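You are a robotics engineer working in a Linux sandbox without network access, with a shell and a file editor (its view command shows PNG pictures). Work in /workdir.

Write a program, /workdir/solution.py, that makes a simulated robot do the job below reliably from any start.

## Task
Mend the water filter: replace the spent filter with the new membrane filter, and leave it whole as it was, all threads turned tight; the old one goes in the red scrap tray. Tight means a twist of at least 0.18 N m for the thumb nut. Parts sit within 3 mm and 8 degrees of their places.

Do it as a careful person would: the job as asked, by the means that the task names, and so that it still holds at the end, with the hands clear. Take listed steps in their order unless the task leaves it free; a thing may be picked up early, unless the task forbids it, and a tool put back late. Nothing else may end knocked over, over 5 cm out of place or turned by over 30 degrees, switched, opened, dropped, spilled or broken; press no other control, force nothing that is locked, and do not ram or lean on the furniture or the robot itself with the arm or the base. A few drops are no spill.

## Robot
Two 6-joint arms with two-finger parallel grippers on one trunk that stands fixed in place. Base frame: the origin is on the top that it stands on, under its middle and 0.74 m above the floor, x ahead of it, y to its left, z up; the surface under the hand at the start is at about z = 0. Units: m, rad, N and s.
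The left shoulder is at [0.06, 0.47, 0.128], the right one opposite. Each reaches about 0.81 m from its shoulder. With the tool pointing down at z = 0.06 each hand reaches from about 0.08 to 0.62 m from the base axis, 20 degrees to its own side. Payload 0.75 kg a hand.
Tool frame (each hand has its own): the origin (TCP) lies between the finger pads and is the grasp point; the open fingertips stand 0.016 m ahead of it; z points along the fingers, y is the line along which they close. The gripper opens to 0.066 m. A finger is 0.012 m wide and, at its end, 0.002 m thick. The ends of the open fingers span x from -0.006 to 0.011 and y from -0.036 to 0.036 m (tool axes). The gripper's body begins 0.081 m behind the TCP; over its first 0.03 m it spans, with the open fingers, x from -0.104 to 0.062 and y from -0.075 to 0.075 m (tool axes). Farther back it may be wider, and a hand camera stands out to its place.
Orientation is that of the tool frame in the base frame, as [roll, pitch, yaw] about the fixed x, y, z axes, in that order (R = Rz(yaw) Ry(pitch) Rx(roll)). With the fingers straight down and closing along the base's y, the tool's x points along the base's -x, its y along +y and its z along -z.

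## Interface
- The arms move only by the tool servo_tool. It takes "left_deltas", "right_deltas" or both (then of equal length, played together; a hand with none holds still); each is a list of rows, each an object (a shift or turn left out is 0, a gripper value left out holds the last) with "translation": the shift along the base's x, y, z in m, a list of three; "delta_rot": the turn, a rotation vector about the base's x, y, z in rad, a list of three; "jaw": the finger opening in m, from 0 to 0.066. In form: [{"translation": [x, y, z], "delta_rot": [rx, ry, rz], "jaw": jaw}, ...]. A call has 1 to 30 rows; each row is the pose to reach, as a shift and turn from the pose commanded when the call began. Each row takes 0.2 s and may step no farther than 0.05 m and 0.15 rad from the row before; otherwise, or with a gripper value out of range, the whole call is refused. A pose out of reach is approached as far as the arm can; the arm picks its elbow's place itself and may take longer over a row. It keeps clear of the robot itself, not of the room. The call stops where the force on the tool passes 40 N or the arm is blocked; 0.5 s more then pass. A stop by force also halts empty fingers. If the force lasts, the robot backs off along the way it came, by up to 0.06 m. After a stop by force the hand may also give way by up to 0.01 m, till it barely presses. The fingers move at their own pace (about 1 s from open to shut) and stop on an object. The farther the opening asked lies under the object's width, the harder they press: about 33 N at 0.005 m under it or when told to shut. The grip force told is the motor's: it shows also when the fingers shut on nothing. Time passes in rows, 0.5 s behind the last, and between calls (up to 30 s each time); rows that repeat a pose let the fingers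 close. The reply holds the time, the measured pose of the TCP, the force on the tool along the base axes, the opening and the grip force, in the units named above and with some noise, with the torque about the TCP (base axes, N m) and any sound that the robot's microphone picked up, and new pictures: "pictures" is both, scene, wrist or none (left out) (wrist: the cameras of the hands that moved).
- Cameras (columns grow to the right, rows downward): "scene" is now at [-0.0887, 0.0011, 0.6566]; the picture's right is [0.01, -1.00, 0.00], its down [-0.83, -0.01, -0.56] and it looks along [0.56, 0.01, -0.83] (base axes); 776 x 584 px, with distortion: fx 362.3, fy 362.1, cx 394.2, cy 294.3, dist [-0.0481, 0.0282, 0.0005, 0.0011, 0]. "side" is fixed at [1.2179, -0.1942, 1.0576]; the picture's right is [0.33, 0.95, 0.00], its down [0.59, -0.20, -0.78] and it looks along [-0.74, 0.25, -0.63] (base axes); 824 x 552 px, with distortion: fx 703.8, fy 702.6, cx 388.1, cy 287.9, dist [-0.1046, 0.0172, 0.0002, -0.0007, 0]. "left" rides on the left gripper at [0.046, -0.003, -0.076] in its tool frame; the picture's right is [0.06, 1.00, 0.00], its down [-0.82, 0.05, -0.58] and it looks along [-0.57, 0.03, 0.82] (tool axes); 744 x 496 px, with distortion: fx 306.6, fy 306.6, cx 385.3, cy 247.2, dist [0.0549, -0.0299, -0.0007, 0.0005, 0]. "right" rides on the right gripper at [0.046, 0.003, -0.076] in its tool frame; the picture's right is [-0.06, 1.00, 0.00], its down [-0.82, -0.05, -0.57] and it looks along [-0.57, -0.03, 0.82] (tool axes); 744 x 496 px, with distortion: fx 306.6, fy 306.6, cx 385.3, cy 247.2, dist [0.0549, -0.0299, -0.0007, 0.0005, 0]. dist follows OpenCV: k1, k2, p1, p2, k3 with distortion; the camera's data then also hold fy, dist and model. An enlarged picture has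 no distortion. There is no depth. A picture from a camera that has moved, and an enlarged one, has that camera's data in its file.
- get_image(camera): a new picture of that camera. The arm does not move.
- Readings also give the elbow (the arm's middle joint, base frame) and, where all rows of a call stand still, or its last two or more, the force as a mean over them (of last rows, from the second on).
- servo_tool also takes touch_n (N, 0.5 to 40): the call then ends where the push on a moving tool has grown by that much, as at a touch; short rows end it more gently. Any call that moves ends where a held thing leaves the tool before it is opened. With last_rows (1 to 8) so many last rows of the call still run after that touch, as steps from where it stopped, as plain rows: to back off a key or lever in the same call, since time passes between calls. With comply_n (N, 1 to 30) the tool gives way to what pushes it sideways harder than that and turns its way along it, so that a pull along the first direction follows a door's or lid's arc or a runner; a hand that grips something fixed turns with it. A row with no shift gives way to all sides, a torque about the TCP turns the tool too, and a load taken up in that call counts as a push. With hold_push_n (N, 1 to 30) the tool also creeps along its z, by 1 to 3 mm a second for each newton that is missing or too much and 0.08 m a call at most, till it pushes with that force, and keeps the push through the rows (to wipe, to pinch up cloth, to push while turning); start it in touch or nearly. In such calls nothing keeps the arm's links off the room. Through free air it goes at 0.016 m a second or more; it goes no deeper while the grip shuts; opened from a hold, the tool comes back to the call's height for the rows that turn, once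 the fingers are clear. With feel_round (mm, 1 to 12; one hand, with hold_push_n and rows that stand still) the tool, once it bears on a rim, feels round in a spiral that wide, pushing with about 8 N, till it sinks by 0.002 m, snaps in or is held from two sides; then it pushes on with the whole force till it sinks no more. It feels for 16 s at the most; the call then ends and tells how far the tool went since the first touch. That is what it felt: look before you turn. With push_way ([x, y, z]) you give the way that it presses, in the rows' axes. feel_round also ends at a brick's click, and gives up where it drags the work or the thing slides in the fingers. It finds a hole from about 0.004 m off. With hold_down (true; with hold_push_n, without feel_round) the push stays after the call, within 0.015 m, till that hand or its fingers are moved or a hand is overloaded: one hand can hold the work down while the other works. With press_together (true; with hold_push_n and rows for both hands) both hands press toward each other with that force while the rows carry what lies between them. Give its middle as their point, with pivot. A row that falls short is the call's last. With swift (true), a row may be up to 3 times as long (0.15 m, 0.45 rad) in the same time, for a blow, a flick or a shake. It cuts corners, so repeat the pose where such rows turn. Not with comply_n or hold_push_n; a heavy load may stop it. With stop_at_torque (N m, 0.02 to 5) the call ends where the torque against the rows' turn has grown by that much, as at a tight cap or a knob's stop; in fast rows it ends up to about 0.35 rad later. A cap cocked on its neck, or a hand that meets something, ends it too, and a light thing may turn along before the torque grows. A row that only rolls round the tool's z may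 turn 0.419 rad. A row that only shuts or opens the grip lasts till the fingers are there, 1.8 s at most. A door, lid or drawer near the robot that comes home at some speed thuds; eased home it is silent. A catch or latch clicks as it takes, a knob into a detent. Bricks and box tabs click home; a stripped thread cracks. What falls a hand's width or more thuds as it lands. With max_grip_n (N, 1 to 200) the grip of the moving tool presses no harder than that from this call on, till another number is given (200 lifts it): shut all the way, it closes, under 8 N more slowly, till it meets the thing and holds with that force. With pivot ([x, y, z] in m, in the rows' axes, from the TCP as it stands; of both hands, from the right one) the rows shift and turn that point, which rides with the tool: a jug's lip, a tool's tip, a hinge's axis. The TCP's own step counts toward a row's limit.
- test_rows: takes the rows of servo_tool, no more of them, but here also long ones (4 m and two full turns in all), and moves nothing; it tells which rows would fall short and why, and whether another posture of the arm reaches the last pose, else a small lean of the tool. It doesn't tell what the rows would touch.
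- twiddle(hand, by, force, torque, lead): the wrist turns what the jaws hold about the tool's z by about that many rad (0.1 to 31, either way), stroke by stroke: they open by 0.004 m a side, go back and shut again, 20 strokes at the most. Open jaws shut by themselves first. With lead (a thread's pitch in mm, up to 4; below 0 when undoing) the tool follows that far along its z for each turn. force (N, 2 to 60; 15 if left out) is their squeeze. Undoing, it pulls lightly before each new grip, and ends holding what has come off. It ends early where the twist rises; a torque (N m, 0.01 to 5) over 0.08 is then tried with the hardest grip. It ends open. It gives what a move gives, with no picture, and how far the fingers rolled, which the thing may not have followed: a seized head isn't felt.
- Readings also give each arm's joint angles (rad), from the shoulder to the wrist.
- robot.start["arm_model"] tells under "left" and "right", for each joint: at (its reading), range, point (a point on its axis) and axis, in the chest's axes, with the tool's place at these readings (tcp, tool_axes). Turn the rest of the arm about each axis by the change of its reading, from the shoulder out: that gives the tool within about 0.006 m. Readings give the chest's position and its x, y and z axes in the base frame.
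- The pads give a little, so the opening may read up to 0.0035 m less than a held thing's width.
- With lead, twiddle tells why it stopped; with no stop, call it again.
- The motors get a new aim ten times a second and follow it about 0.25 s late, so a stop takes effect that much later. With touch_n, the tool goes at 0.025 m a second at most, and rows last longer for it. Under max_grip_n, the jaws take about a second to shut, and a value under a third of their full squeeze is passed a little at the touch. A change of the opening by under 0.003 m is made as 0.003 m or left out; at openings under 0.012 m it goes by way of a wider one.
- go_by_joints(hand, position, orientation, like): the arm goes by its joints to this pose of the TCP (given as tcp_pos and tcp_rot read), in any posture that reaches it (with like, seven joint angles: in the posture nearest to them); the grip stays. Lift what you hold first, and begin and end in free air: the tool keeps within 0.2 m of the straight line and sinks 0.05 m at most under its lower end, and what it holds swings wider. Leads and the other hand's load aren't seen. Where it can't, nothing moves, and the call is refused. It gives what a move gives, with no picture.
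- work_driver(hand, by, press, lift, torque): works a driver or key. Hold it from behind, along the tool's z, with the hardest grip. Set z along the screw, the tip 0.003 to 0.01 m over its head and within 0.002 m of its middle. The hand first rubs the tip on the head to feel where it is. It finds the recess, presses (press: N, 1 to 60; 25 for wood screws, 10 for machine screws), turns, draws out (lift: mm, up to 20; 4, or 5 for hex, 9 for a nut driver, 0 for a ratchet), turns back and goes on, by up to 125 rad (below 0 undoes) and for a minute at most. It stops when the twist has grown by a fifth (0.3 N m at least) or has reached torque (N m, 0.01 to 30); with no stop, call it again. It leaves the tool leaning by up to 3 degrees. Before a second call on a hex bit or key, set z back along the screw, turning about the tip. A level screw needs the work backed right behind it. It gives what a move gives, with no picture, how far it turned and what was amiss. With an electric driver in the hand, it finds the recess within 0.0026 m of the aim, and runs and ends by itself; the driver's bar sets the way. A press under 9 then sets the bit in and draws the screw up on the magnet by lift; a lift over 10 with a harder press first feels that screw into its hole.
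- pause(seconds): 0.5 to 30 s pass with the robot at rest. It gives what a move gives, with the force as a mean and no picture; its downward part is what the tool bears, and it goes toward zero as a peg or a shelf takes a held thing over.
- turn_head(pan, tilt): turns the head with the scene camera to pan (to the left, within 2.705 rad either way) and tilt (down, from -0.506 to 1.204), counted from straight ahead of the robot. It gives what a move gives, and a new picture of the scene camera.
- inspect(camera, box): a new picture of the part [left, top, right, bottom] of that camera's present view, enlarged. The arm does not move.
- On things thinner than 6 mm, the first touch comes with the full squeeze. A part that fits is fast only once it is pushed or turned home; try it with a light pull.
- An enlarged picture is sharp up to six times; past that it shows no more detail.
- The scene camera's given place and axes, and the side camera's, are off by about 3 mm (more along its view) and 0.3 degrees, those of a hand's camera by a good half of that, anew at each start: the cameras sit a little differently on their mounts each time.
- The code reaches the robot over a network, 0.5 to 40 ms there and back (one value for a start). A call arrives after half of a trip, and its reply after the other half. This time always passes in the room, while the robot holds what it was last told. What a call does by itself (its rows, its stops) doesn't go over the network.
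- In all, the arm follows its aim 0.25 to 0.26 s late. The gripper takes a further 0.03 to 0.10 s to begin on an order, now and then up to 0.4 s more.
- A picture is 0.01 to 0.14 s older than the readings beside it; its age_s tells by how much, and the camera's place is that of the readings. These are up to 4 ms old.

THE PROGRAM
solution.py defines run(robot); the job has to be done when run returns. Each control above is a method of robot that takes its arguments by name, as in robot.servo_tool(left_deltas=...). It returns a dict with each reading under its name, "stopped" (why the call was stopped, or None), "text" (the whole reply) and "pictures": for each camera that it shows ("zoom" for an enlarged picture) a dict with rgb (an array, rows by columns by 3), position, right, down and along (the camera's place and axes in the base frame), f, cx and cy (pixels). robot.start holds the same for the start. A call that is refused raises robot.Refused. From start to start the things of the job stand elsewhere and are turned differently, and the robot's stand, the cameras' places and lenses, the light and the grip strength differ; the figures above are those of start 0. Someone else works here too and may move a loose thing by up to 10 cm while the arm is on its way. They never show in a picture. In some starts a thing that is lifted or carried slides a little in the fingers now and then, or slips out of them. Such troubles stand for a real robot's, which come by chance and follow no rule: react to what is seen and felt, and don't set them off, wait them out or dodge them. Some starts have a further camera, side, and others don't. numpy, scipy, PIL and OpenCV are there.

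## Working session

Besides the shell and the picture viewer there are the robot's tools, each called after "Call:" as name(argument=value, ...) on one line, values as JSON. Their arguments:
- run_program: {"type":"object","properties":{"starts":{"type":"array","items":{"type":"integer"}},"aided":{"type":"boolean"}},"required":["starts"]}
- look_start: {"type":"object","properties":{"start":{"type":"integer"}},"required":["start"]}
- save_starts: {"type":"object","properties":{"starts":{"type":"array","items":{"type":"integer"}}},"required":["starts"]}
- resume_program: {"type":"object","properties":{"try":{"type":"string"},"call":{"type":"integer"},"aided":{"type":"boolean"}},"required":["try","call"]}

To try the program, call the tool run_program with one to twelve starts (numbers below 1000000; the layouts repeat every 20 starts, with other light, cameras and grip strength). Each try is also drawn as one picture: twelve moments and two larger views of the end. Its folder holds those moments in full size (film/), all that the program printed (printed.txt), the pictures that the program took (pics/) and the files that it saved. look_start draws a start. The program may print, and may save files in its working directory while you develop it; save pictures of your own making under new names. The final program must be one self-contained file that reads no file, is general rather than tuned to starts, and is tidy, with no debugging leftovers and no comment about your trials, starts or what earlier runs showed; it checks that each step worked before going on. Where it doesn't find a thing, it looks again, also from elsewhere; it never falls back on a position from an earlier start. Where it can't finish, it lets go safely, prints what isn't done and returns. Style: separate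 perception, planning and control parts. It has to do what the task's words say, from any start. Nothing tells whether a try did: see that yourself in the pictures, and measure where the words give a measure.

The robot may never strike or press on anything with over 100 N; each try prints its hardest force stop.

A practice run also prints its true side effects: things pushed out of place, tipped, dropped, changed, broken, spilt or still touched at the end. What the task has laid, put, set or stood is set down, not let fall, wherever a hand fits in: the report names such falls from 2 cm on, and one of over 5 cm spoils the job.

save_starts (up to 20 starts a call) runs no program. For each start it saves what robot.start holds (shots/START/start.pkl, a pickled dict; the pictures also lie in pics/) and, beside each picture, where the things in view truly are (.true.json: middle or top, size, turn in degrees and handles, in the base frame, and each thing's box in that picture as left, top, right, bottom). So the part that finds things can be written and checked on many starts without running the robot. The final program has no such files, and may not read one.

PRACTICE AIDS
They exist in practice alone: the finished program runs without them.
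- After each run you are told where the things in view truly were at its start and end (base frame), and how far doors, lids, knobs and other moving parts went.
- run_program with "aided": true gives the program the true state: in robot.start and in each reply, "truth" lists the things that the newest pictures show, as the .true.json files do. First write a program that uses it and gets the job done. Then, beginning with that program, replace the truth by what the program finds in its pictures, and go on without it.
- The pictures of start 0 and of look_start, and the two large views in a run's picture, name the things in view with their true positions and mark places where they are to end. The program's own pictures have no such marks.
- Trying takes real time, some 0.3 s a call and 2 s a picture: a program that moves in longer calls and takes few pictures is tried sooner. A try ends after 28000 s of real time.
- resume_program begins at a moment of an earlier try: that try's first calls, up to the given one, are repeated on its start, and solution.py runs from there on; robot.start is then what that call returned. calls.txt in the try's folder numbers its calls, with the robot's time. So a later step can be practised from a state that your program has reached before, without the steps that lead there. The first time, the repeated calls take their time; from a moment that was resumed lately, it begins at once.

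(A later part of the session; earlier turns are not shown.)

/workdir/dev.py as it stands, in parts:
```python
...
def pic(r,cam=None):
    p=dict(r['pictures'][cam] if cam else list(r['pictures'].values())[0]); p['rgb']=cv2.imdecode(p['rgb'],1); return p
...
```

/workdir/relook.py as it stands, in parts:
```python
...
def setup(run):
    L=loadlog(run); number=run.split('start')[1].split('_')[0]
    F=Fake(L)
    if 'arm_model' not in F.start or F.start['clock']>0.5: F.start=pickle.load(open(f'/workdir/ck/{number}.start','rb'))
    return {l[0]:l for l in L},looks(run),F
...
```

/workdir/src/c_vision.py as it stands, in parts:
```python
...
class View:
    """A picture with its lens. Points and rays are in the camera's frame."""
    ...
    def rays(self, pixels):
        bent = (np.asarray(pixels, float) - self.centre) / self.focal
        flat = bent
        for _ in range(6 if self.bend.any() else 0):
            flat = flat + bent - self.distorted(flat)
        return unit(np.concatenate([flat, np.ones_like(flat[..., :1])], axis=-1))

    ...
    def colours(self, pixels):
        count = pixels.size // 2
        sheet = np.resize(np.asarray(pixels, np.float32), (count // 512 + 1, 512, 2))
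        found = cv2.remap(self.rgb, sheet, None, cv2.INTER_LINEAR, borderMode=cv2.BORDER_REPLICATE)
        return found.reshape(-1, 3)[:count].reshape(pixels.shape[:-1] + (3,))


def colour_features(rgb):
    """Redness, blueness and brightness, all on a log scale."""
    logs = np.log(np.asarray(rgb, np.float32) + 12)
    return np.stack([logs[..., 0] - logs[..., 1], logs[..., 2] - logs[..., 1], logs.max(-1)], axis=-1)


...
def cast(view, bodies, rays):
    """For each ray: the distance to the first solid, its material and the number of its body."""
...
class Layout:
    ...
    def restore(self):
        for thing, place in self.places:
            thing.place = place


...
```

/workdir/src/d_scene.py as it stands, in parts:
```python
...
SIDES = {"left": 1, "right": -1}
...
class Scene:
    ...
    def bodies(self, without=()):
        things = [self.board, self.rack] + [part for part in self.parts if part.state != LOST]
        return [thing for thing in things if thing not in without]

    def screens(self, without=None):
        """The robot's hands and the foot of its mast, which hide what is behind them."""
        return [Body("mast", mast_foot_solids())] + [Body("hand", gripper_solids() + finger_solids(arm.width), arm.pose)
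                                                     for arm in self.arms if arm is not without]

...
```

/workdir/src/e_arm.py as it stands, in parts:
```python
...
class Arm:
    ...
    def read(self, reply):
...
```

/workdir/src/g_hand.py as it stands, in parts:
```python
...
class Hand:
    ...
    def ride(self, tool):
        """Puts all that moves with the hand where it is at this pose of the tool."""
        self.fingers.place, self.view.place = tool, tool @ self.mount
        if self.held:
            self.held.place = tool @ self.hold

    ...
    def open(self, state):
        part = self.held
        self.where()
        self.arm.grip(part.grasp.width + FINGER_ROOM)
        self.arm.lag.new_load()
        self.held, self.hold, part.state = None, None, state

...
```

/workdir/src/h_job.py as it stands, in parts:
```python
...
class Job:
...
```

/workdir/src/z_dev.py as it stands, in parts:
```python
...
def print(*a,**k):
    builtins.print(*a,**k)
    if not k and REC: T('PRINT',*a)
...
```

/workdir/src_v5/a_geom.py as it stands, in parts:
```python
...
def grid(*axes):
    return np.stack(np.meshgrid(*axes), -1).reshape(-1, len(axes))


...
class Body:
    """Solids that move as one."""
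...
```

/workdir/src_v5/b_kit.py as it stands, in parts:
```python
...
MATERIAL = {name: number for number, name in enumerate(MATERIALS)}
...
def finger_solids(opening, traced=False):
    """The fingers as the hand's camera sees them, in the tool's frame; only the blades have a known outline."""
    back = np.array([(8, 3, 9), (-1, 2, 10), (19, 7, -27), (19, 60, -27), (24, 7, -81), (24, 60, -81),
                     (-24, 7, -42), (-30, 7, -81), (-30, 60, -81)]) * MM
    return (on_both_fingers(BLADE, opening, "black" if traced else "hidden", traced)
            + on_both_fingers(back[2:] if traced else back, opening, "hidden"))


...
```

View /workdir/runs/014_start69/film.png

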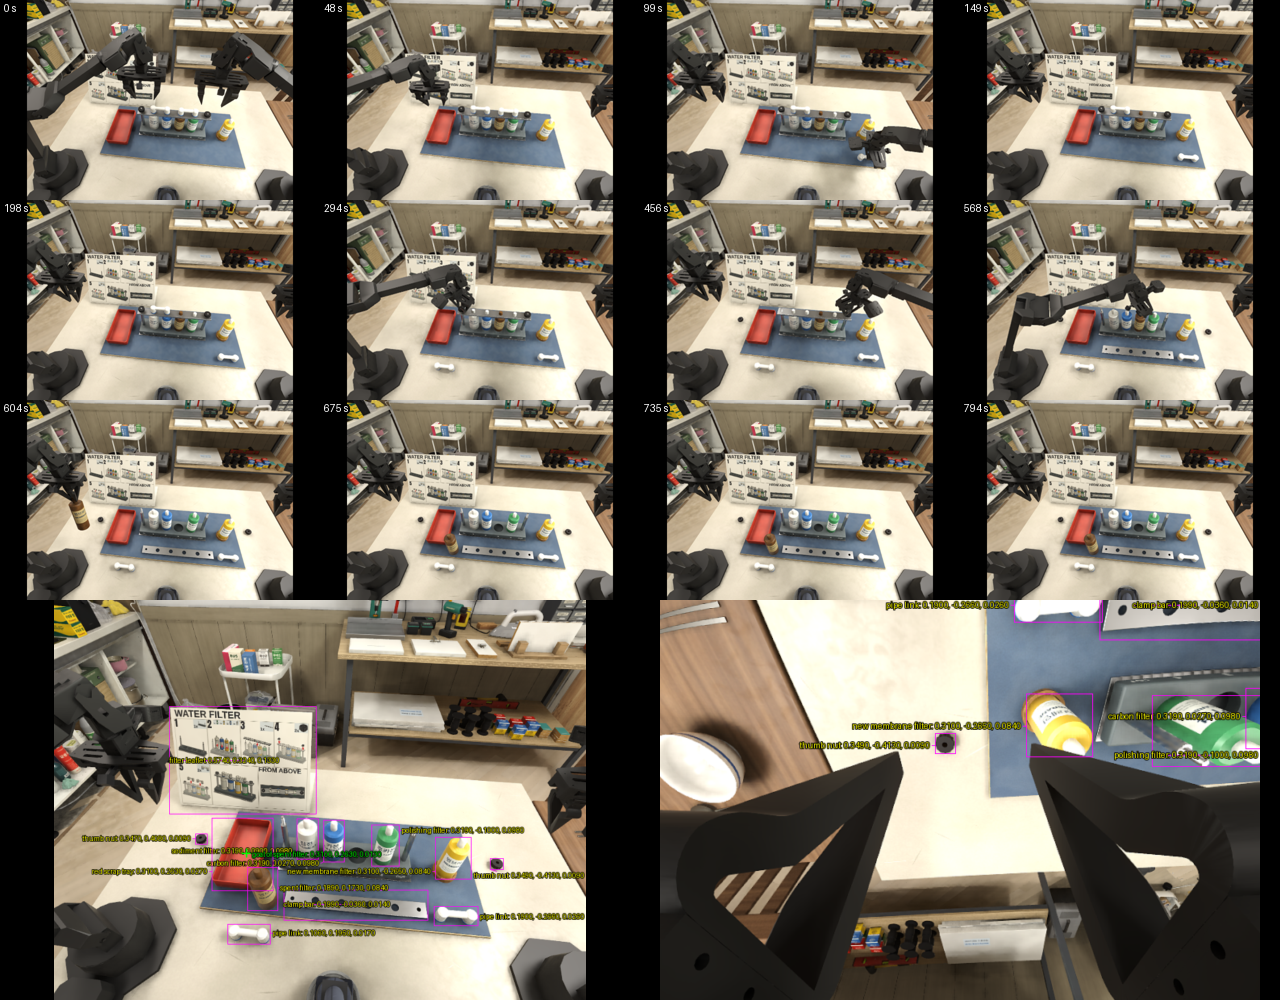

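```bash
cd /workdir; export OMP_NUM_THREADS=1; python3 relook.py 014_start69 2 7 9 58 312 327; grep " l look" runs/014_start69/trace.txt | cut -c1-140 | sed -n 12,40p
```

```text
2 False [0.0 0.0 0.0][0.0 0.0 0.0] []
7 False [0.0 0.0 0.0][0.0 0.0 0.0] []
9 False [0.0 0.0 0.0][0.0 0.0 0.0] []
58 False [0.0 0.0 0.0][0.0 0.0 0.0] [('new filter', 0.18604651162790697, 8), ('clamp bar', 0.01639344262295082, 3), ('white filter', 0.07407407407407407, 2), ('spent filter', 0.027777777777777776, 1), ('green filter', 0.029411764705882353, 1), ('left pipe link', 0.06382978723404255, 9)]
312 True [1.2 0.3 -0.0][-0.1 -0.1 0.1] [('board', 0.7516778523489933, 224), ('rack', 0.25675675675675674, 19), ('clamp bar', 0.6642857142857143, 93), ('blue filter', 1.0, 30), ('spent filter', 0.42424242424242425, 56), ('green filter', 0.21875, 14), ('right pipe link', 0.27941176470588236, 19)]
327 False [0.0 0.0 0.0][0.0 0.0 0.0] [('board', 0.2791519434628975, 79), ('scrap tray', 0.1958762886597938, 19), ('clamp bar', 0.3135593220338983, 37), ('spent filter', 0.5864661654135338, 78)]
#75 t161 l look False 0.04/29 corr [0.0 0.0 0.0][0.0 0.0 0.0] | left pipe link err[0.1 -0.2 -0.0] z158.0 tilt 0.0/0 yaw -0.1/0 0.07/11;
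#82 t183 l look True 0.50/452 corr [-5.6 -3.9 1.4][-1.4 0.3 0.6] | left pipe link err[0.0 -0.3 0.1] z158.1 tilt 0.0/0 yaw -0.1/0 0.67/96;
#84 t186 l look False 0.31/248 corr [0.0 0.0 0.0][0.0 0.0 0.0] | left pipe link err[0.1 -0.5 0.1] z158.1 tilt 0.0/0 yaw -0.1/0 0.20/32;
#85 t186 l look False 0.31/247 corr [0.0 0.0 0.0][0.0 0.0 0.0] | left pipe link err[0.1 -0.7 0.1] z158.1 tilt 0.0/0 yaw -0.1/0 0.26/42;
#92 t210 l look False 0.34/272 corr [0.0 0.0 0.0][0.0 0.0 0.0] | left pipe link err[-0.1 -0.3 0.2] z158.2 tilt 0.0/0 yaw -0.1/0 0.59/85;
#94 t213 l look True 0.53/430 corr [-0.3 0.2 0.1][0.0 -0.0 0.0] | left pipe link err[-0.3 -0.3 0.2] z158.2 tilt 0.0/0 yaw -0.1/0 0.44/72;
#102 t223 l look False 0.42/183 corr [0.0 0.0 0.0][0.0 0.0 0.0] | left pipe link err[-0.8 -0.2 0.1] z201.1 tilt 0.1/1 yaw -0.1/0 0.09/8; hol
#104 t230 l look False 0.00/0 corr [0.0 0.0 0.0][0.0 0.0 0.0] | left pipe link err[2.6 3.3 -1.7] z44.3 tilt 0.5/1 yaw 0.2/0 0.48/49; hold [-
#106 t233 l look False 0.00/0 corr [0.0 0.0 0.0][0.0 0.0 0.0] | left pipe link err[2.2 3.2 -1.5] z4.5 tilt 0.2/0 yaw 0.0/0 0.68/69; hold [-0
#115 t243 l look False 0.32/125 corr [0.0 0.0 0.0][0.0 0.0 0.0] | left pipe link err[2.5 3.8 0.0] z0.0 tilt 0.0/0 yaw -0.1/0 0.89/125;
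#118 t250 l look False 0.30/250 corr [0.0 0.0 0.0][0.0 0.0 0.0] | left thumb nut err[0.2 -0.2 -0.3] z157.2 tilt 0.0/0 0.61/35;
#120 t254 l look False 0.21/176 corr [0.0 0.0 0.0][0.0 0.0 0.0] | left thumb nut err[0.3 -0.3 -0.3] z157.2 tilt 0.0/0 0.57/45;
#124 t261 l look False 0.23/209 corr [0.0 0.0 0.0][0.0 0.0 0.0] | left thumb nut err[0.5 -0.4 -0.3] z157.2 tilt 0.0/0 0.44/45;
#132 t276 l look False 0.23/204 corr [0.0 0.0 0.0][0.0 0.0 0.0] | left thumb nut err[0.3 -0.2 -0.2] z158.3 tilt 0.0/0 0.44/44;
#141 t291 l look False 0.22/200 corr [0.0 0.0 0.0][0.0 0.0 0.0] | left thumb nut err[0.3 -0.2 -0.0] z159.5 tilt 0.0/0 0.44/42;
#152 t308 l look False 0.24/210 corr [0.0 0.0 0.0][0.0 0.0 0.0] | left thumb nut err[1.1 -0.2 0.3] z160.8 tilt 0.0/0 0.51/51;
#161 t323 l look False 0.30/270 corr [0.0 0.0 0.0][0.0 0.0 0.0] | left thumb nut err[1.1 -0.1 0.6] z162.1 tilt 0.0/0 0.54/53;
#169 t338 l look False 0.23/203 corr [0.0 0.0 0.0][0.0 0.0 0.0] | left thumb nut err[1.4 -0.3 -0.4] z163.1 tilt 0.0/0 0.56/53;
#178 t352 l look False 0.27/239 corr [0.0 0.0 0.0][0.0 0.0 0.0] | left thumb nut err[0.9 -0.1 -0.0] z164.5 tilt 0.0/0 0.48/48;
#184 t362 l look False 0.18/97 corr [0.0 0.0 0.0][0.0 0.0 0.0] | left thumb nut err[1.0 -0.4 0.0] z200.5 tilt 0.3/1 0.79/56; hold [-0.1 0.1 
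#187 t371 l look False 0.00/0 corr [0.0 0.0 0.0][0.0 0.0 0.0] | left thumb nut err[3.3 -1.8 1.2] z45.7 tilt 0.8/2 0.68/50; hold [0.7 0.0 0.9
#189 t374 l look False 0.00/0 corr [0.0 0.0 0.0][0.0 0.0 0.0] | left thumb nut err[3.2 -2.1 0.7] z3.2 tilt 0.3/1 0.76/55; hold [0.4 -0.0 1.3
#196 t382 l look False 0.25/51 corr [0.0 0.0 0.0][0.0 0.0 0.0] | left thumb nut err[3.9 -2.3 -0.5] z0.0 tilt 0.0/0 0.84/51;
#312 t559 l look True 0.56/455 corr [1.2 0.3 -0.0][-0.1 -0.1 0.1] | spent filter err[-0.1 0.2 -0.5] z23.0 tilt 0.1/0 yaw -0.1/0 0.42/56;
#314 t562 l look True 0.58/493 corr [0.2 0.0 0.0][0.0 -0.0 0.0] | spent filter err[-0.0 0.2 -0.5] z23.0 tilt 0.1/0 yaw -0.1/0 0.41/58;
#325 t575 l look True 0.51/315 corr [0.3 0.0 0.0][-0.0 -0.0 0.0] | spent filter err[-0.3 -0.3 0.1] z62.6 tilt 0.8/0 yaw 0.1/0 0.43/58; hold 
#327 t582 l look False 0.25/135 corr [0.0 0.0 0.0][0.0 0.0 0.0] | scrap tray err[0.0 -0.4 -0.5] z9.0 tilt 0.0/0 yaw 0.4/0 0.20/19; spent fil
#328 t582 l look False 0.26/140 corr [0.0 0.0 0.0][0.0 0.0 0.0] | scrap tray err[0.3 -0.6 -0.5] z9.0 tilt 0.0/0 yaw 0.5/0 0.16/16; spent fil
#337 t596 l look False 0.23/110 corr [0.0 0.0 0.0][0.0 0.0 0.0] | scrap tray err[0.7 -0.5 -0.5] z9.0 tilt 0.0/0 yaw -0.0/0 0.00/0; spent fil
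```

View /workdir/v/relook.png

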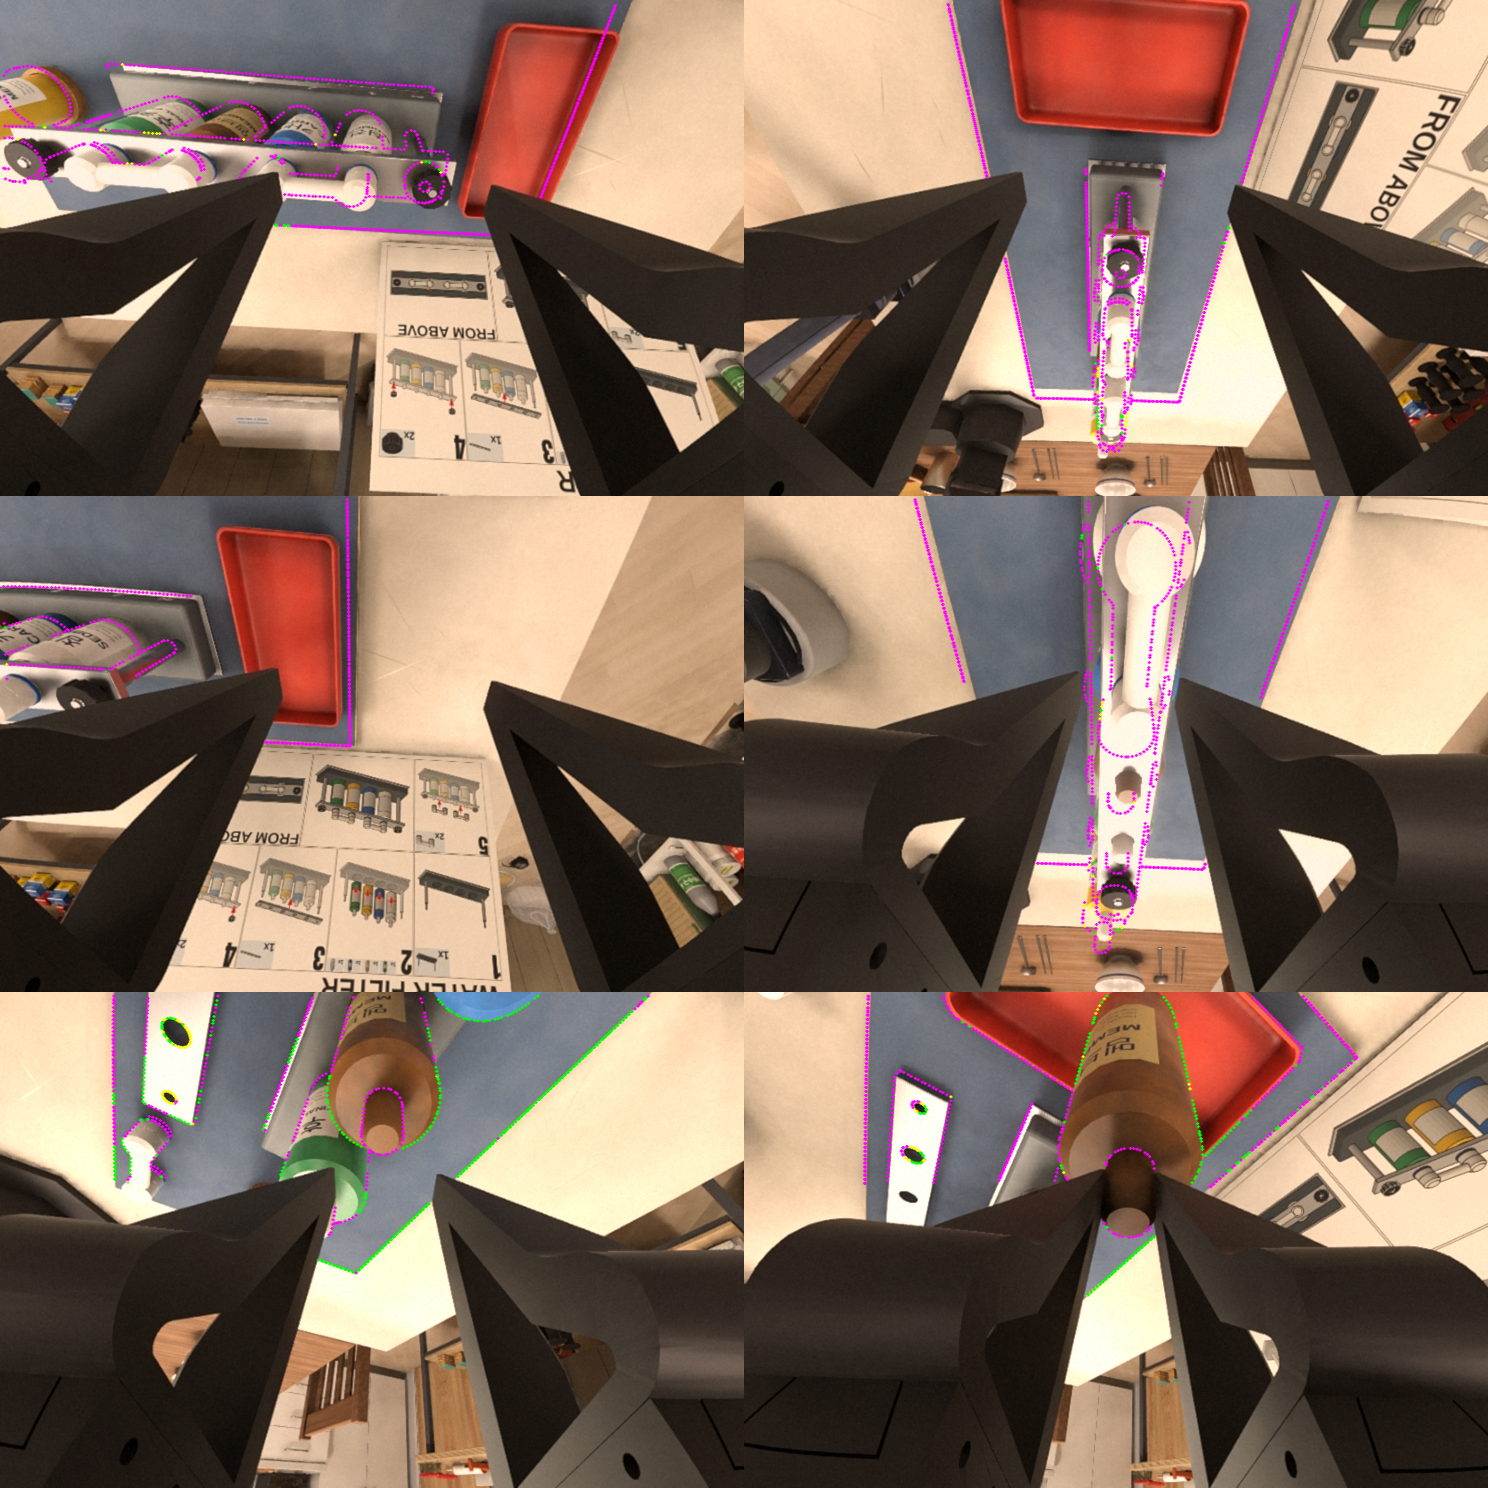

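```bash
cd /workdir; export OMP_NUM_THREADS=1; cat dev.py | head -50; cat > wb1.py <<'E'
import sys
sys.argv=sys.argv
exec(open('/workdir/relook.py').read().split("if __name__")[0])
def stats(run,every=6):
    ctx=setup(run); L,K,F=ctx; job=Job(F); out=[]
    for n in sorted(K)[::every]:
        if n not in L or not L[n][4]['pictures'] or n<6: continue
        _,side,names,st=K[n]; restore(job,st); h=job.hands[side]
        view=View(pic(L[n][4])); h.view,h.fingers=view,Body('f',finger_solids(h.arm.width,True)); h.ride(h.arm.pose)
        px=grid(np.arange(6,view.size[0],8.),np.arange(6,view.size[1],8.))
        _,m,o=cast(view,job.scene.bodies()+job.scene.screens(h.arm)[:1]+[h.fingers],view.rays(px))
        f=colour_features(view.colours(px)); row={}
        for name in ('table','mat','black','white','steel','red'):
            k=m==MATERIAL[name]
            row[name]=np.median(f[k],0) if k.sum()>25 else np.full(3,np.nan)
        out.append((n,side,row))
    return out
if __name__=='__main__':
    for run in sys.argv[1:]:
        o=stats(run); pickle.dump(o,open(f'/workdir/v/wb_{run}.pkl','wb'))
        for side in SIDES:
            s=''
            for name in ('table','mat','black','white'):
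                a=np.array([r[name] for n,sd,r in o if sd==side]); s+=' %s %5.2f %5.2f %4.2f (%.2f %.2f)'%(name[0],*np.nanmedian(a,0),*np.nanstd(a,0)[:2])
            print(run[-7:],side[0],s,flush=True)
E
(python3 wb1.py $(ls runs | grep "^014") > v/wbA.txt 2>&1 &  python3 wb1.py $(ls runs | grep "^01[12]") > v/wbB.txt 2>&1; wait); cat v/wbA.txt v/wbB.txt | grep -v Warn
```

```text
import pickle, json, glob, time, sys
import numpy as np, cv2
from PIL import Image
np.set_printoptions(precision=2,suppress=True,linewidth=200)
for f in ('a_geom','b_kit','c_vision','d_scene'): exec(open(f'/workdir/src/{f}.py').read())
def loadpic(base):
    base=base.replace('.png','')
    p=json.load(open(base+'.json')); p['rgb']=np.array(Image.open(base+'.png').convert('RGB')); return p
def assembled_old(rack=(0.32,-0.005,0)):
    K=pose(rack)
    B=[Body('kit',kit_solids(),K.copy()),Body('ring',ring_solids(),K.copy())]
    for i,m in enumerate(['white','blue','brown','green']):
        B.append(Body('f%d'%i,filter_solids(m),K@pose((0,(1.5-i)*d('pitch'),d('fil_z')))))
    B.append(Body('new',filter_solids('yellow'),K@pose((d('board_at'),d('ring_y'),d('board_z')))))
    B.append(Body('bar',bar_solids(),K@pose((0,0,d('bar_z')))))
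    for s in(-1,1):
        B.append(Body('nut%d'%s,nut_solids(),K@pose((0,s*d('stud_y'),d('nut_z')))))
        B.append(Body('link%d'%s,link_solids(),K@pose((0,s*d('pitch'),d('link_z')))))
    B.append(Body('tray',tray_solids(),K@pose((d('board_at'),d('tray_at'),d('board_z')))))
    return B
def draw(view,bodies,out=None,scale=2,crop=None,alledges=False,outline=None):
    im=view.rgb.astype(np.uint8)
    x0,y0,x1,y1=crop or (0,0,*view.size)
    im=cv2.resize(im[y0:y1,x0:x1],None,fx=scale,fy=scale,interpolation=cv2.INTER_CUBIC)
    def dot(p,c,r=1):
        q=((np.array(p)-(x0,y0)+0.5)*scale-0.5)
        if np.all(np.abs(q)<1e4): cv2.circle(im,tuple(int(round(v*16)) for v in q),int(r*16),c,-1,cv2.LINE_AA,4)
    if alledges:
        for b in bodies:
            eye=apply(inverse(b.place),view.place[:3,3])
            for s in b.solids:
                P=apply(inverse(view.place)@b.place,s.edges(eye)[0][::alledges])
                P=P[P[:,2]>0.4*norm(P)]
                if not len(P): continue
                dep,_,_=cast(view,bodies,unit(P))
                for p in view.project(P[dep>norm(P)-0.0006]): dot(p,(255,0,255),0.6)
    else:
        o=outline
        if o is None: o=Outline(view,bodies); o.search(4)
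        miss,w=o.match(0.8); off=o.offsets()
        for p,n,m,ww,f in zip(o.pixels,o.normal,miss,w,off):
            dot(p+n*f,(0,255,0) if abs(m)<0.5 and ww>0.1 else (255,255,0) if abs(m)<1.2 and ww>0.1 else (255,0,255),0.9)
    if out: Image.fromarray(im).save(out)
    return im
def tile(ims,cols,out):
    h=max(i.shape[0] for i in ims);w=max(i.shape[1] for i in ims)
    W=np.zeros((h*((len(ims)+cols-1)//cols),w*cols,3),np.uint8)
    for k,i in enumerate(ims): W[h*(k//cols):h*(k//cols)+i.shape[0],w*(k%cols):w*(k%cols)+i.shape[1]]=i
    Image.fromarray(W).save(out)
exec(open('/workdir/src/e_arm.py').read())
start51 l  t  0.01 -0.03 5.21 (0.00 0.01) m -0.17  0.23 4.76 (0.03 0.02) b  0.00  0.03 3.81 (0.01 0.02) w -0.02  0.03 5.25 (0.00 0.00)
start51 r  t  0.02 -0.02 5.24 (0.00 0.01) m -0.19  0.24 4.86 (0.01 0.01) b  0.00  0.04 3.73 (0.01 0.02) w -0.01  0.03 5.24 (0.00 0.01)
start61 l  t  0.02 -0.09 5.28 (0.01 0.01) m -0.17  0.16 4.84 (0.03 0.02) b  0.00 -0.05 3.89 (0.01 0.02) w -0.01 -0.03 5.37 (0.01 0.01)
start61 r  t  0.02 -0.11 5.36 (0.00 0.01) m -0.17  0.15 4.88 (0.01 0.00) b  0.00 -0.05 3.78 (0.01 0.02) w -0.01 -0.05 5.19 (0.00 0.01)
start62 l  t  0.02 -0.08 5.29 (0.01 0.01) m -0.17  0.17 4.92 (0.04 0.03) b  0.00 -0.02 3.95 (0.01 0.02) w -0.01 -0.02 5.36 (0.00 0.01)
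start62 r  t -0.02 -0.06 5.43 (0.01 0.02) m -0.22  0.20 5.01 (0.01 0.01) b -0.05  0.00 3.81 (0.01 0.02) w -0.05  0.00 5.20 (0.02 0.01)
start63 l  t  0.03 -0.09 5.48 (0.00 0.01) m -0.15  0.16 5.04 (0.03 0.02) b  0.02 -0.04 4.06 (0.01 0.02) w  0.00 -0.03 5.45 (0.00 0.01)
start63 r  t -0.02 -0.03 5.46 (0.01 0.01) m -0.20  0.22 5.03 (0.01 0.01) b -0.04  0.02 3.89 (0.01 0.02) w -0.05  0.01 5.35 (0.01 0.01)
start65 l  t  0.07 -0.11 5.25 (0.00 0.01) m -0.12  0.14 4.79 (0.03 0.02) b  0.05 -0.05 3.91 (0.01 0.02) w  0.04 -0.06 5.28 (0.00 0.00)
start65 r  t  0.05 -0.09 5.39 (0.01 0.02) m -0.14  0.16 4.91 (0.01 0.01) b  0.02 -0.03 3.91 (0.01 0.02) w  0.02 -0.04 5.46 (0.01 0.02)
start66 l  t  0.01 -0.06 5.33 (0.01 0.01) m -0.17  0.19 4.97 (0.04 0.02) b  0.00  0.00 3.96 (0.01 0.02) w -0.01  0.00 5.37 (0.00 0.01)
start66 r  t -0.01 -0.05 5.27 (0.01 0.01) m -0.21  0.21 4.87 (0.01 0.01) b -0.03  0.02 3.71 (0.01 0.01) w -0.04  0.01 5.13 (0.00 0.01)
start69 l  t  0.16 -0.19 5.50 (0.01 0.01) m -0.00  0.05 4.86 (0.03 0.02) b  0.16 -0.15 4.15 (0.01 0.02) w  0.07 -0.13 5.58 (0.04 0.02)
start69 r  t  0.04 -0.10 5.39 (0.01 0.01) m -0.14  0.14 4.88 (0.00 0.00) b  0.02 -0.05 3.86 (0.02 0.02) w  0.01 -0.04 5.46 (0.01 0.01)
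start70 l  t  0.06 -0.12 5.24 (0.01 0.01) m -0.11  0.13 4.74 (0.04 0.02) b  0.05 -0.06 3.89 (0.01 0.02) w  0.03 -0.06 5.33 (0.00 0.00)
start70 r  t  0.04 -0.08 5.48 (0.02 0.02) m -0.15  0.17 5.00 (0.01 0.00) b  0.02 -0.02 3.87 (0.01 0.02) w  0.01 -0.03 5.30 (0.00 0.01)
start73 l  t  0.05 -0.08 5.27 (0.01 0.01) m -0.12  0.16 4.82 (0.03 0.02) b  0.04 -0.03 3.89 (0.01 0.02) w  0.01 -0.02 5.33 (0.00 0.01)
start73 r  t  0.07 -0.10 5.50 (0.01 0.01) m -0.12  0.16 4.92 (0.00 0.01) b  0.04 -0.03 3.85 (0.01 0.02) w  0.03 -0.04 5.17 (0.01 0.01)
start74 l  t  0.03 -0.08 5.38 (0.01 0.01) m -0.15  0.17 4.99 (0.04 0.03) b  0.02 -0.02 4.04 (0.01 0.02) w  0.00 -0.02 5.48 (0.00 0.01)
start74 r  t  0.04 -0.08 5.43 (0.01 0.02) m -0.15  0.18 5.00 (0.01 0.00) b  0.02 -0.02 3.81 (0.01 0.02) w  0.01 -0.02 5.32 (0.01 0.01)
start76 l  t -0.01 -0.04 5.38 (0.01 0.02) m -0.19  0.21 5.07 (0.04 0.02) b -0.03  0.02 4.05 (0.01 0.02) w -0.03  0.00 5.53 (0.01 0.01)
start76 r  t -0.02 -0.02 5.50 (0.01 0.01) m -0.21  0.23 5.04 (0.01 0.01) b -0.04  0.04 3.97 (0.01 0.02) w -0.04  0.02 5.32 (0.02 0.01)
start97 l  t  0.00 -0.05 5.25 (0.01 0.01) m -0.19  0.21 4.87 (0.04 0.03) b -0.02  0.00 3.88 (0.01 0.02) w -0.03  0.00 5.36 (0.00 0.00)
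start97 r  t -0.01 -0.04 5.42 (0.00 0.01) m -0.22  0.22 5.05 (0.01 0.01) b -0.04  0.02 3.91 (0.01 0.02) w -0.04  0.01 5.42 (0.01 0.01)
start40 l  t  0.00 -0.07 5.50 (0.01 0.02) m -0.18  0.17 5.14 (0.03 0.02) b -0.02 -0.03 4.07 (0.01 0.02) w -0.02 -0.00 5.50 (0.01 0.01)
start40 r  t -0.07 -0.05 5.47 (0.00 0.01) m -0.26  0.20 5.00 (0.00 0.00) b -0.10  0.00 3.91 (0.01 0.01) w -0.09  0.00 5.41 (0.01 0.01)
start41 l  t -0.02  0.00 5.20 (0.00 0.00) m -0.23  0.26 4.93 (0.01 0.00) b -0.05  0.07 3.90 (0.01 0.01) w -0.05  0.05 5.28 (0.01 0.01)
start41 r  t -0.04  0.00 5.37 (0.00 0.01) m -0.24  0.26 4.98 (0.00 0.01) b -0.06  0.06 3.78 (0.01 0.01) w -0.06  0.05 5.23 (0.01 0.01)
start42 l  t  0.02 -0.07 5.38 (0.00 0.01) m -0.16  0.18 5.00 (0.02 0.01) b  0.00  0.00 3.99 (0.00 0.01) w  0.00 -0.02 5.36 (0.00 0.01)
start42 r  t  0.01 -0.08 5.44 (0.00 0.02) m -0.18  0.17 4.99 (0.01 0.00) b  0.00 -0.02 3.93 (0.01 0.01) w -0.01 -0.03 5.31 (0.00 0.01)
start43 l  t  0.04 -0.13 5.39 (0.01 0.01) m -0.14  0.12 4.91 (0.04 0.02) b  0.02 -0.08 4.04 (0.01 0.02) w  0.00 -0.06 5.42 (0.00 0.02)
start43 r  t  0.01 -0.10 5.43 (0.00 0.01) m -0.19  0.15 4.95 (0.00 0.00) b -0.02 -0.05 3.95 (0.01 0.02) w -0.01 -0.05 5.46 (0.01 0.02)
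start44 l  t -0.01 -0.07 5.31 (0.00 0.01) m -0.19  0.17 4.92 (0.03 0.02) b -0.03 -0.04 3.89 (0.01 0.01) w -0.03 -0.02 5.33 (0.00 0.01)
start44 r  t  0.01 -0.09 5.54 (0.00 0.01) m -0.18  0.16 5.05 (0.01 0.00) b  0.00 -0.04 3.96 (0.00 0.01) w -0.01 -0.04 5.42 (0.00 0.00)
start45 l  t  0.03 -0.08 5.29 (0.01 0.01) m -0.15  0.16 4.86 (0.04 0.03) b  0.02 -0.02 3.98 (0.01 0.02) w  0.00 -0.02 5.46 (0.00 0.01)
start45 r  t  0.01 -0.05 5.40 (0.00 0.02) m -0.19  0.21 4.97 (0.01 0.01) b -0.02  0.02 3.85 (0.01 0.02) w -0.02  0.01 5.30 (0.00 0.01)
start46 l  t  0.02 -0.08 5.37 (0.00 0.00) m -0.16  0.16 5.02 (0.02 0.01) b  0.00 -0.03 3.99 (0.00 0.01) w -0.01 -0.03 5.37 (0.01 0.01)
start46 r  t  0.07 -0.09 5.56 (0.02 0.01) m -0.10  0.14 5.11 (0.00 0.00) b  0.06 -0.05 4.10 (0.01 0.01) w  0.03 -0.04 5.52 (0.02 0.02)
start47 l  t -0.01 -0.06 5.39 (0.00 0.01) m -0.19  0.19 5.04 (0.02 0.01) b -0.03  0.00 4.03 (0.00 0.01) w -0.02  0.00 5.44 (0.01 0.00)
start47 r  t  0.01 -0.07 5.15 (0.00 0.01) m -0.19  0.18 4.71 (0.01 0.01) b  0.00 -0.02 3.56 (0.01 0.01) w -0.01 -0.02 5.03 (0.00 0.01)
start48 l  t  0.02 -0.08 5.34 (0.00 0.00) m -0.17  0.16 4.94 (0.01 0.00) b  0.00 -0.03 4.01 (0.01 0.02) w -0.00 -0.02 5.44 (0.00 0.01)
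start48 r  t  0.03 -0.11 5.42 (0.00 0.01) m -0.17  0.14 4.92 (0.01 0.01) b  0.00 -0.05 3.97 (0.01 0.02) w -0.00 -0.05 5.35 (0.01 0.01)
start49 l  t -0.02 -0.03 5.37 (0.01 0.01) m -0.22  0.22 5.04 (0.04 0.02) b -0.04  0.02 3.97 (0.01 0.02) w -0.05  0.01 5.46 (0.00 0.00)
start49 r  t  0.00 -0.04 5.39 (0.00 0.01) m -0.21  0.21 5.01 (0.00 0.01) b -0.02  0.00 3.92 (0.01 0.01) w -0.02  0.01 5.32 (0.01 0.00)
start50 l  t  0.03 -0.10 5.41 (0.01 0.00) m -0.15  0.16 4.98 (0.02 0.01) b  0.02 -0.04 4.00 (0.00 0.01) w  0.00 -0.04 5.42 (0.00 0.01)
start50 r  t  0.03 -0.10 5.43 (0.00 0.01) m -0.16  0.15 4.95 (0.00 0.01) b  0.01 -0.05 3.95 (0.01 0.01) w  0.00 -0.04 5.34 (0.00 0.01)
start57 l  t -0.04 -0.02 5.38 (0.00 0.00) m -0.23  0.23 5.08 (0.02 0.00) b -0.06  0.04 4.08 (0.00 0.01) w -0.06  0.02 5.51 (0.01 0.01)
start57 r  t -0.03 -0.04 5.37 (0.00 0.01) m -0.23  0.22 4.92 (0.00 0.01) b -0.06  0.02 3.87 (0.01 0.01) w -0.06  0.02 5.22 (0.00 0.00)
start52 l  t -0.02 -0.01 5.18 (0.01 0.02) m -0.21  0.25 4.87 (0.04 0.03) b -0.03  0.04 3.81 (0.01 0.02) w -0.05  0.04 5.29 (0.00 0.00)
start52 r  t  0.01 -0.03 5.34 (0.00 0.01) m -0.19  0.23 4.90 (0.01 0.01) b -0.02  0.03 3.83 (0.01 0.02) w -0.01  0.02 5.25 (0.00 0.01)
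start53 l  t -0.02 -0.03 5.29 (0.00 0.01) m -0.21  0.23 5.00 (0.04 0.03) b -0.03  0.03 3.92 (0.01 0.02) w -0.04  0.02 5.41 (0.01 0.01)
start53 r  t -0.06 -0.02 5.45 (0.00 0.01) m -0.27  0.24 5.11 (0.01 0.01) b -0.09  0.05 3.83 (0.01 0.01) w -0.09  0.04 5.38 (0.00 0.01)
start54 l  t -0.03 -0.03 5.35 (0.01 0.01) m -0.22  0.21 4.99 (0.04 0.02) b -0.05  0.02 4.02 (0.01 0.02) w -0.05  0.01 5.44 (0.02 0.01)
start54 r  t -0.04 -0.02 5.38 (0.01 0.01) m -0.25  0.23 5.00 (0.01 0.01) b -0.08  0.04 3.87 (0.01 0.02) w -0.07  0.03 5.32 (0.01 0.00)
start55 l  t  0.02 -0.05 5.36 (0.01 0.01) m -0.16  0.20 4.99 (0.04 0.03) b  0.00 -0.02 4.01 (0.01 0.02) w -0.00  0.00 5.50 (0.00 0.00)
start55 r  t  0.03 -0.09 5.39 (0.01 0.01) m -0.17  0.17 4.88 (0.01 0.01) b  0.00 -0.04 3.81 (0.01 0.02) w  0.00 -0.04 5.28 (0.00 0.01)
start56 l  t  0.04 -0.10 5.34 (0.00 0.01) m -0.16  0.14 4.92 (0.04 0.03) b  0.02 -0.06 3.97 (0.01 0.02) w  0.00 -0.05 5.50 (0.00 0.00)
start56 r  t  0.00 -0.07 5.45 (0.00 0.00) m -0.20  0.19 5.05 (0.01 0.01) b -0.03 -0.02 4.04 (0.01 0.02) w -0.02 -0.01 5.47 (0.02 0.01)
start58 l  t  0.01 -0.05 5.18 (0.01 0.01) m -0.18  0.20 4.86 (0.03 0.02) b  0.00  0.00 3.85 (0.01 0.02) w -0.02  0.01 5.35 (0.00 0.00)
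start58 r  t  0.03 -0.07 5.37 (0.01 0.01) m -0.16  0.18 4.88 (0.01 0.01) b  0.00  0.00 3.74 (0.01 0.02) w  0.01 -0.02 5.23 (0.00 0.01)
start59 l  t  0.01 -0.07 5.44 (0.01 0.02) m -0.17  0.18 5.06 (0.04 0.03) b  0.00 -0.02 4.13 (0.02 0.02) w -0.00 -0.01 5.56 (0.00 0.00)
start59 r  t  0.01 -0.07 5.35 (0.01 0.02) m -0.19  0.18 4.92 (0.02 0.02) b -0.02 -0.02 3.85 (0.01 0.02) w -0.02 -0.03 5.31 (0.01 0.01)
start60 l  t  0.05 -0.07 5.35 (0.01 0.01) m -0.14  0.17 4.94 (0.04 0.03) b  0.04 -0.02 3.97 (0.01 0.02) w  0.02 -0.02 5.43 (0.00 0.00)
start60 r  t  0.02 -0.06 5.43 (0.01 0.01) m -0.17  0.19 5.01 (0.01 0.00) b  0.00  0.00 3.81 (0.01 0.02) w -0.00 -0.01 5.24 (0.00 0.01)
start64 l  t  0.03 -0.09 5.28 (0.01 0.01) m -0.15  0.15 4.88 (0.03 0.01) b  0.03 -0.05 3.94 (0.01 0.02) w  0.01 -0.04 5.41 (0.00 0.01)
start64 r  t  0.01 -0.06 5.48 (0.01 0.02) m -0.18  0.18 5.04 (0.01 0.00) b  0.00 -0.02 4.03 (0.01 0.02) w -0.01 -0.02 5.33 (0.00 0.01)
start67 l  t  0.01 -0.11 5.25 (0.01 0.01) m -0.17  0.13 4.84 (0.04 0.02) b  0.00 -0.05 3.94 (0.01 0.02) w -0.01 -0.05 5.36 (0.00 0.01)
start67 r  t  0.02 -0.12 5.45 (0.01 0.03) m -0.17  0.13 5.00 (0.01 0.00) b  0.00 -0.06 3.97 (0.01 0.02) w  0.00 -0.06 5.36 (0.00 0.02)
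start68 l  t  0.01 -0.07 5.37 (0.00 0.01) m -0.17  0.18 5.01 (0.04 0.03) b  0.00  0.00 4.03 (0.01 0.02) w -0.01 -0.01 5.44 (0.01 0.01)
start68 r  t  0.00 -0.03 5.47 (0.00 0.01) m -0.19  0.23 5.00 (0.01 0.01) b -0.02  0.04 3.85 (0.01 0.02) w -0.02  0.02 5.41 (0.01 0.01)
start77 l  t  0.01 -0.09 5.31 (0.01 0.01) m -0.18  0.16 4.88 (0.04 0.02) b  0.00 -0.04 3.91 (0.01 0.02) w -0.01 -0.03 5.35 (0.01 0.02)
start77 r  t  0.00 -0.01 5.59 (0.01 0.03) m -0.22  0.18 5.21 (0.01 0.00) b -0.05 -0.02 4.04 (0.01 0.02) w -0.03 -0.01 5.53 (0.02 0.01)
```

Call:
save_starts(starts=[500,501,502,503,504,505,506,507,508,509,510,511,512,513,514,515,516,517,518,519])

```text
shots/500: start.pkl, pics/000_scene.true.json, pics/000_right.true.json, pics/000_left.true.json, pics/000_side.true.json
shots/501: start.pkl, pics/000_scene.true.json, pics/000_right.true.json, pics/000_left.true.json, pics/000_side.true.json
shots/502: start.pkl, pics/000_scene.true.json, pics/000_right.true.json, pics/000_left.true.json, pics/000_side.true.json
shots/503: start.pkl, pics/000_scene.true.json, pics/000_right.true.json, pics/000_left.true.json, pics/000_side.true.json
shots/504: start.pkl, pics/000_scene.true.json, pics/000_right.true.json, pics/000_left.true.json, pics/000_side.true.json
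shots/505: start.pkl, pics/000_scene.true.json, pics/000_right.true.json, pics/000_left.true.json, pics/000_side.true.json
shots/506: start.pkl, pics/000_scene.true.json, pics/000_right.true.json, pics/000_left.true.json, pics/000_side.true.json
shots/507: start.pkl, pics/000_scene.true.json, pics/000_right.true.json, pics/000_left.true.json, pics/000_side.true.json
shots/508: start.pkl, pics/000_scene.true.json, pics/000_right.true.json, pics/000_left.true.json, pics/000_side.true.json
shots/509: start.pkl, pics/000_scene.true.json, pics/000_right.true.json, pics/000_left.true.json, pics/000_side.true.json
shots/510: start.pkl, pics/000_scene.true.json, pics/000_right.true.json, pics/000_left.true.json, pics/000_side.true.json
shots/511: start.pkl, pics/000_scene.true.json, pics/000_right.true.json, pics/000_left.true.json, pics/000_side.true.json
shots/512: start.pkl, pics/000_scene.true.json, pics/000_right.true.json, pics/000_left.true.json, pics/000_side.true.json
shots/513: start.pkl, pics/000_scene.true.json, pics/000_right.true.json, pics/000_left.true.json, pics/000_side.true.json
shots/514: start.pkl, pics/000_scene.true.json, pics/000_right.true.json, pics/000_left.true.json, pics/000_side.true.json
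shots/515: start.pkl, pics/000_scene.true.json, pics/000_right.true.json, pics/000_left.true.json, pics/000_side.true.json
shots/516: start.pkl, pics/000_scene.true.json, pics/000_right.true.json, pics/000_left.true.json, pics/000_side.true.json
shots/517: start.pkl, pics/000_scene.true.json, pics/000_right.true.json, pics/000_left.true.json, pics/000_side.true.json
shots/518: start.pkl, pics/000_scene.true.json, pics/000_right.true.json, pics/000_left.true.json, pics/000_side.true.json
shots/519: start.pkl, pics/000_scene.true.json, pics/000_right.true.json, pics/000_left.true.json, pics/000_side.true.json
```

```bash
cd /workdir; awk '/===== 14/{f=1} f' runs/014_start65/trace.txt | cut -c1-220 | head -48
```

```text
#807 t1110 ===== 14 push the right pipe link on
#808 t1116 l go [-80.8 377.5 301.1] miss [-0.0 -0.3 -1.1][0.3 0.2 -0.2] q [ 0.52 -0.52  1.81  0.01  1.8   0.54] lean 0
#809 t1121 r go [-131.2 -258.9 81.4] miss [-0.4 -0.6 -0.4][-0.2 -0.0 0.5] q [ 1.03 -0.26  2.36  0.02  1.01 -0.51] lean 0
#810 t1121 r look True 0.60/268 corr [-0.7 1.1 0.3][0.0 -0.0 0.1] | right pipe link err[-73.7 15.3 4.0] z9.0 tilt 0.0/90 yaw 0.3/-2 0.00/0;
#811 t1121 r look True 0.61/267 corr [-0.1 -0.0 -0.1][-0.0 -0.0 0.0] | right pipe link err[-73.7 15.4 4.0] z9.0 tilt 0.0/90 yaw 0.3/-2 0.00/0;
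#811 t1121 PRINT While trying to push the right pipe link on: the right pipe link is not seen in its place.
#812 t1123 r move [-132.1 -256.7 126.1] miss [0.1 -1.0 0.5][-0.1 0.0 0.1]
#813 t1128 r go [-81.6 -363.0 300.5] miss [0.8 0.2 -0.5][-0.2 0.5 -0.2] q [ 0.52 -0.5   1.8   0.01  1.8   0.56] lean 1
#816 t1128    find True loose right pipe link:-
#816 t1128    recovered
#817 t1140 r go [-20.6 -276.9 69.0] miss [-0.7 -0.6 1.2][-0.1 -0.1 0.2] q [ 0.45  0.21  1.95  0.34  1.38 -1.14] lean 30
#818 t1140 r look True 0.94/494 corr [0.3 -1.0 -0.1][0.1 0.2 0.1] | right pipe link err[-0.1 -0.4 -0.5] z21.5 tilt 90.0/90 yaw -2.0/-2 0.95/182;
#819 t1142 r move [-31.0 -279.7 50.8] miss [0.1 1.1 1.2][0.2 0.2 0.2]
#820 t1142 r look True 0.93/462 corr [0.2 0.0 -0.3][0.0 -0.0 0.0] | right pipe link err[-0.0 -0.5 -0.5] z21.5 tilt 90.0/90 yaw -1.9/-2 0.96/202;
#820 t1142 r settle [-0.1 1.1 1.6][0.1 0.2 0.3] -> [-0.1 1.1 1.6][0.1 0.2 0.3]
#821 t1144      !! servo_tool stopped in row 5 (right hand): the force on the tool passed its limit at 43 N (the readings are from after the stop); the commanded pose is now the measured one None
#821 t1144 PRINT While trying to push the right pipe link on: the right arm was stopped in row 5 (right hand): the force on the tool passed its limit at 43 N (the readings are from after the stop); the commanded pose is 
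#823 t1146 r move [-12.2 -280.2 82.6] miss [-0.1 -0.4 3.0][0.2 -0.6 -0.1]
#825 t1152 r go [-80.3 -363.7 301.0] miss [-0.1 -0.6 -1.0][-0.0 0.1 -0.1] q [ 0.53 -0.49  1.79  0.01  1.81  0.56] lean 0
#826 t1152    recovered
#827 t1157 r go [-20.8 -278.2 70.4] miss [-0.5 0.3 -0.3][0.0 -0.0 0.3] q [ 0.45  0.21  1.95  0.34  1.39 -1.14] lean 30
#828 t1157 r look True 0.93/496 corr [-0.2 -0.9 -0.2][0.1 0.1 0.1] | right pipe link err[-0.1 -0.4 -0.5] z21.5 tilt 90.0/90 yaw -2.0/-2 0.96/182;
#829 t1158 r move [-30.9 -279.7 51.6] miss [-0.1 1.2 0.4][0.2 -0.1 0.1]
#830 t1158 r look True 0.90/452 corr [-0.1 -0.1 -0.0][-0.0 0.1 -0.0] | right pipe link err[-0.1 -0.4 -0.5] z21.5 tilt 90.0/90 yaw -1.9/-2 0.91/188;
#830 t1158 r settle [0.1 1.3 0.4][0.2 -0.1 0.2] -> [0.1 1.3 0.4][0.2 -0.1 0.2]
#831 t1160      !! servo_tool stopped in row 5 (right hand): the force on the tool passed its limit at 45 N (the readings are from after the stop); the commanded pose is now the measured one None
#831 t1160 PRINT While trying to push the right pipe link on: the right arm was stopped in row 5 (right hand): the force on the tool passed its limit at 45 N (the readings are from after the stop); the commanded pose is 
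#833 t1162 r move [-12.0 -280.2 83.3] miss [-0.7 -0.8 2.2][0.1 -0.5 -0.2]
#835 t1168 r go [-80.5 -363.4 300.6] miss [0.2 -0.8 -0.6][-0.1 0.2 -0.3] q [ 0.53 -0.5   1.79  0.01  1.81  0.56] lean 0
#836 t1168    recovered
#837 t1173 r go [-21.1 -278.2 69.5] miss [-0.4 0.1 0.6][-0.0 -0.2 0.3] q [ 0.45  0.21  1.95  0.34  1.39 -1.14] lean 31
#838 t1173 r look True 0.93/493 corr [-0.6 -0.7 -0.0][0.1 0.1 -0.0] | right pipe link err[-0.2 -0.4 -0.5] z21.5 tilt 90.0/90 yaw -2.0/-2 0.96/186;
#839 t1175 r move [-30.7 -278.8 51.8] miss [-0.3 0.3 0.2][0.1 -0.2 0.1]
#840 t1175 r look True 0.92/467 corr [0.0 -0.1 -0.1][0.0 0.0 -0.0] | right pipe link err[-0.2 -0.4 -0.5] z21.5 tilt 90.0/90 yaw -1.9/-2 0.94/201;
#840 t1175 r settle [-0.3 0.4 0.3][0.1 -0.2 0.2] -> [-0.3 0.4 0.3][0.1 -0.2 0.2]
#841 t1177      !! servo_tool stopped in row 5 (right hand): the force on the tool passed its limit at 42 N (the readings are from after the stop); the commanded pose is now the measured one None
#841 t1177 PRINT While trying to push the right pipe link on: the right arm was stopped in row 5 (right hand): the force on the tool passed its limit at 42 N (the readings are from after the stop); the commanded pose is 
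#843 t1179 r move [-13.1 -280.6 82.0] miss [0.2 -0.2 3.6][0.2 -0.5 -0.1]
#845 t1185 r go [-80.0 -364.1 300.1] miss [0.1 -0.1 -0.1][-0.0 0.1 -0.3] q [ 0.52 -0.5   1.8   0.01  1.81  0.55] lean 0
#846 t1185    recovered
#847 t1190 r go [-20.6 -277.8 70.7] miss [-1.1 -0.2 -0.6][-0.2 0.1 -0.0] q [ 0.46  0.21  1.95  0.34  1.39 -1.14] lean 30
#848 t1190 r look True 0.95/502 corr [-0.6 -0.7 -0.3][0.0 0.1 -0.0] | right pipe link err[-0.3 -0.4 -0.5] z21.5 tilt 90.0/90 yaw -2.0/-2 0.97/188;
#849 t1192 r move [-31.0 -279.6 51.8] miss [-0.2 1.0 0.2][0.2 0.1 0.0]
#850 t1192 r look True 0.91/459 corr [-0.1 0.1 0.3][0.0 0.1 0.0] | right pipe link err[-0.3 -0.4 -0.5] z21.5 tilt 90.0/90 yaw -2.0/-2 0.93/195;
#850 t1192 r settle [-0.1 0.9 -0.1][0.2 0.0 0.1] -> [-0.1 0.9 -0.1][0.2 0.0 0.1]
#851 t1193      !! servo_tool stopped in row 5 (right hand): the force on the tool passed its limit at 43 N (the readings are from after the stop); the commanded pose is now the measured one None
#851 t1193 PRINT While trying to push the right pipe link on: the right arm was stopped in row 5 (right hand): the force on the tool passed its limit at 43 N (the readings are from after the stop); the commanded pose is 
#853 t1196 r move [-13.0 -280.4 83.4] miss [0.1 -0.1 2.7][0.4 -0.4 -0.1]
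```

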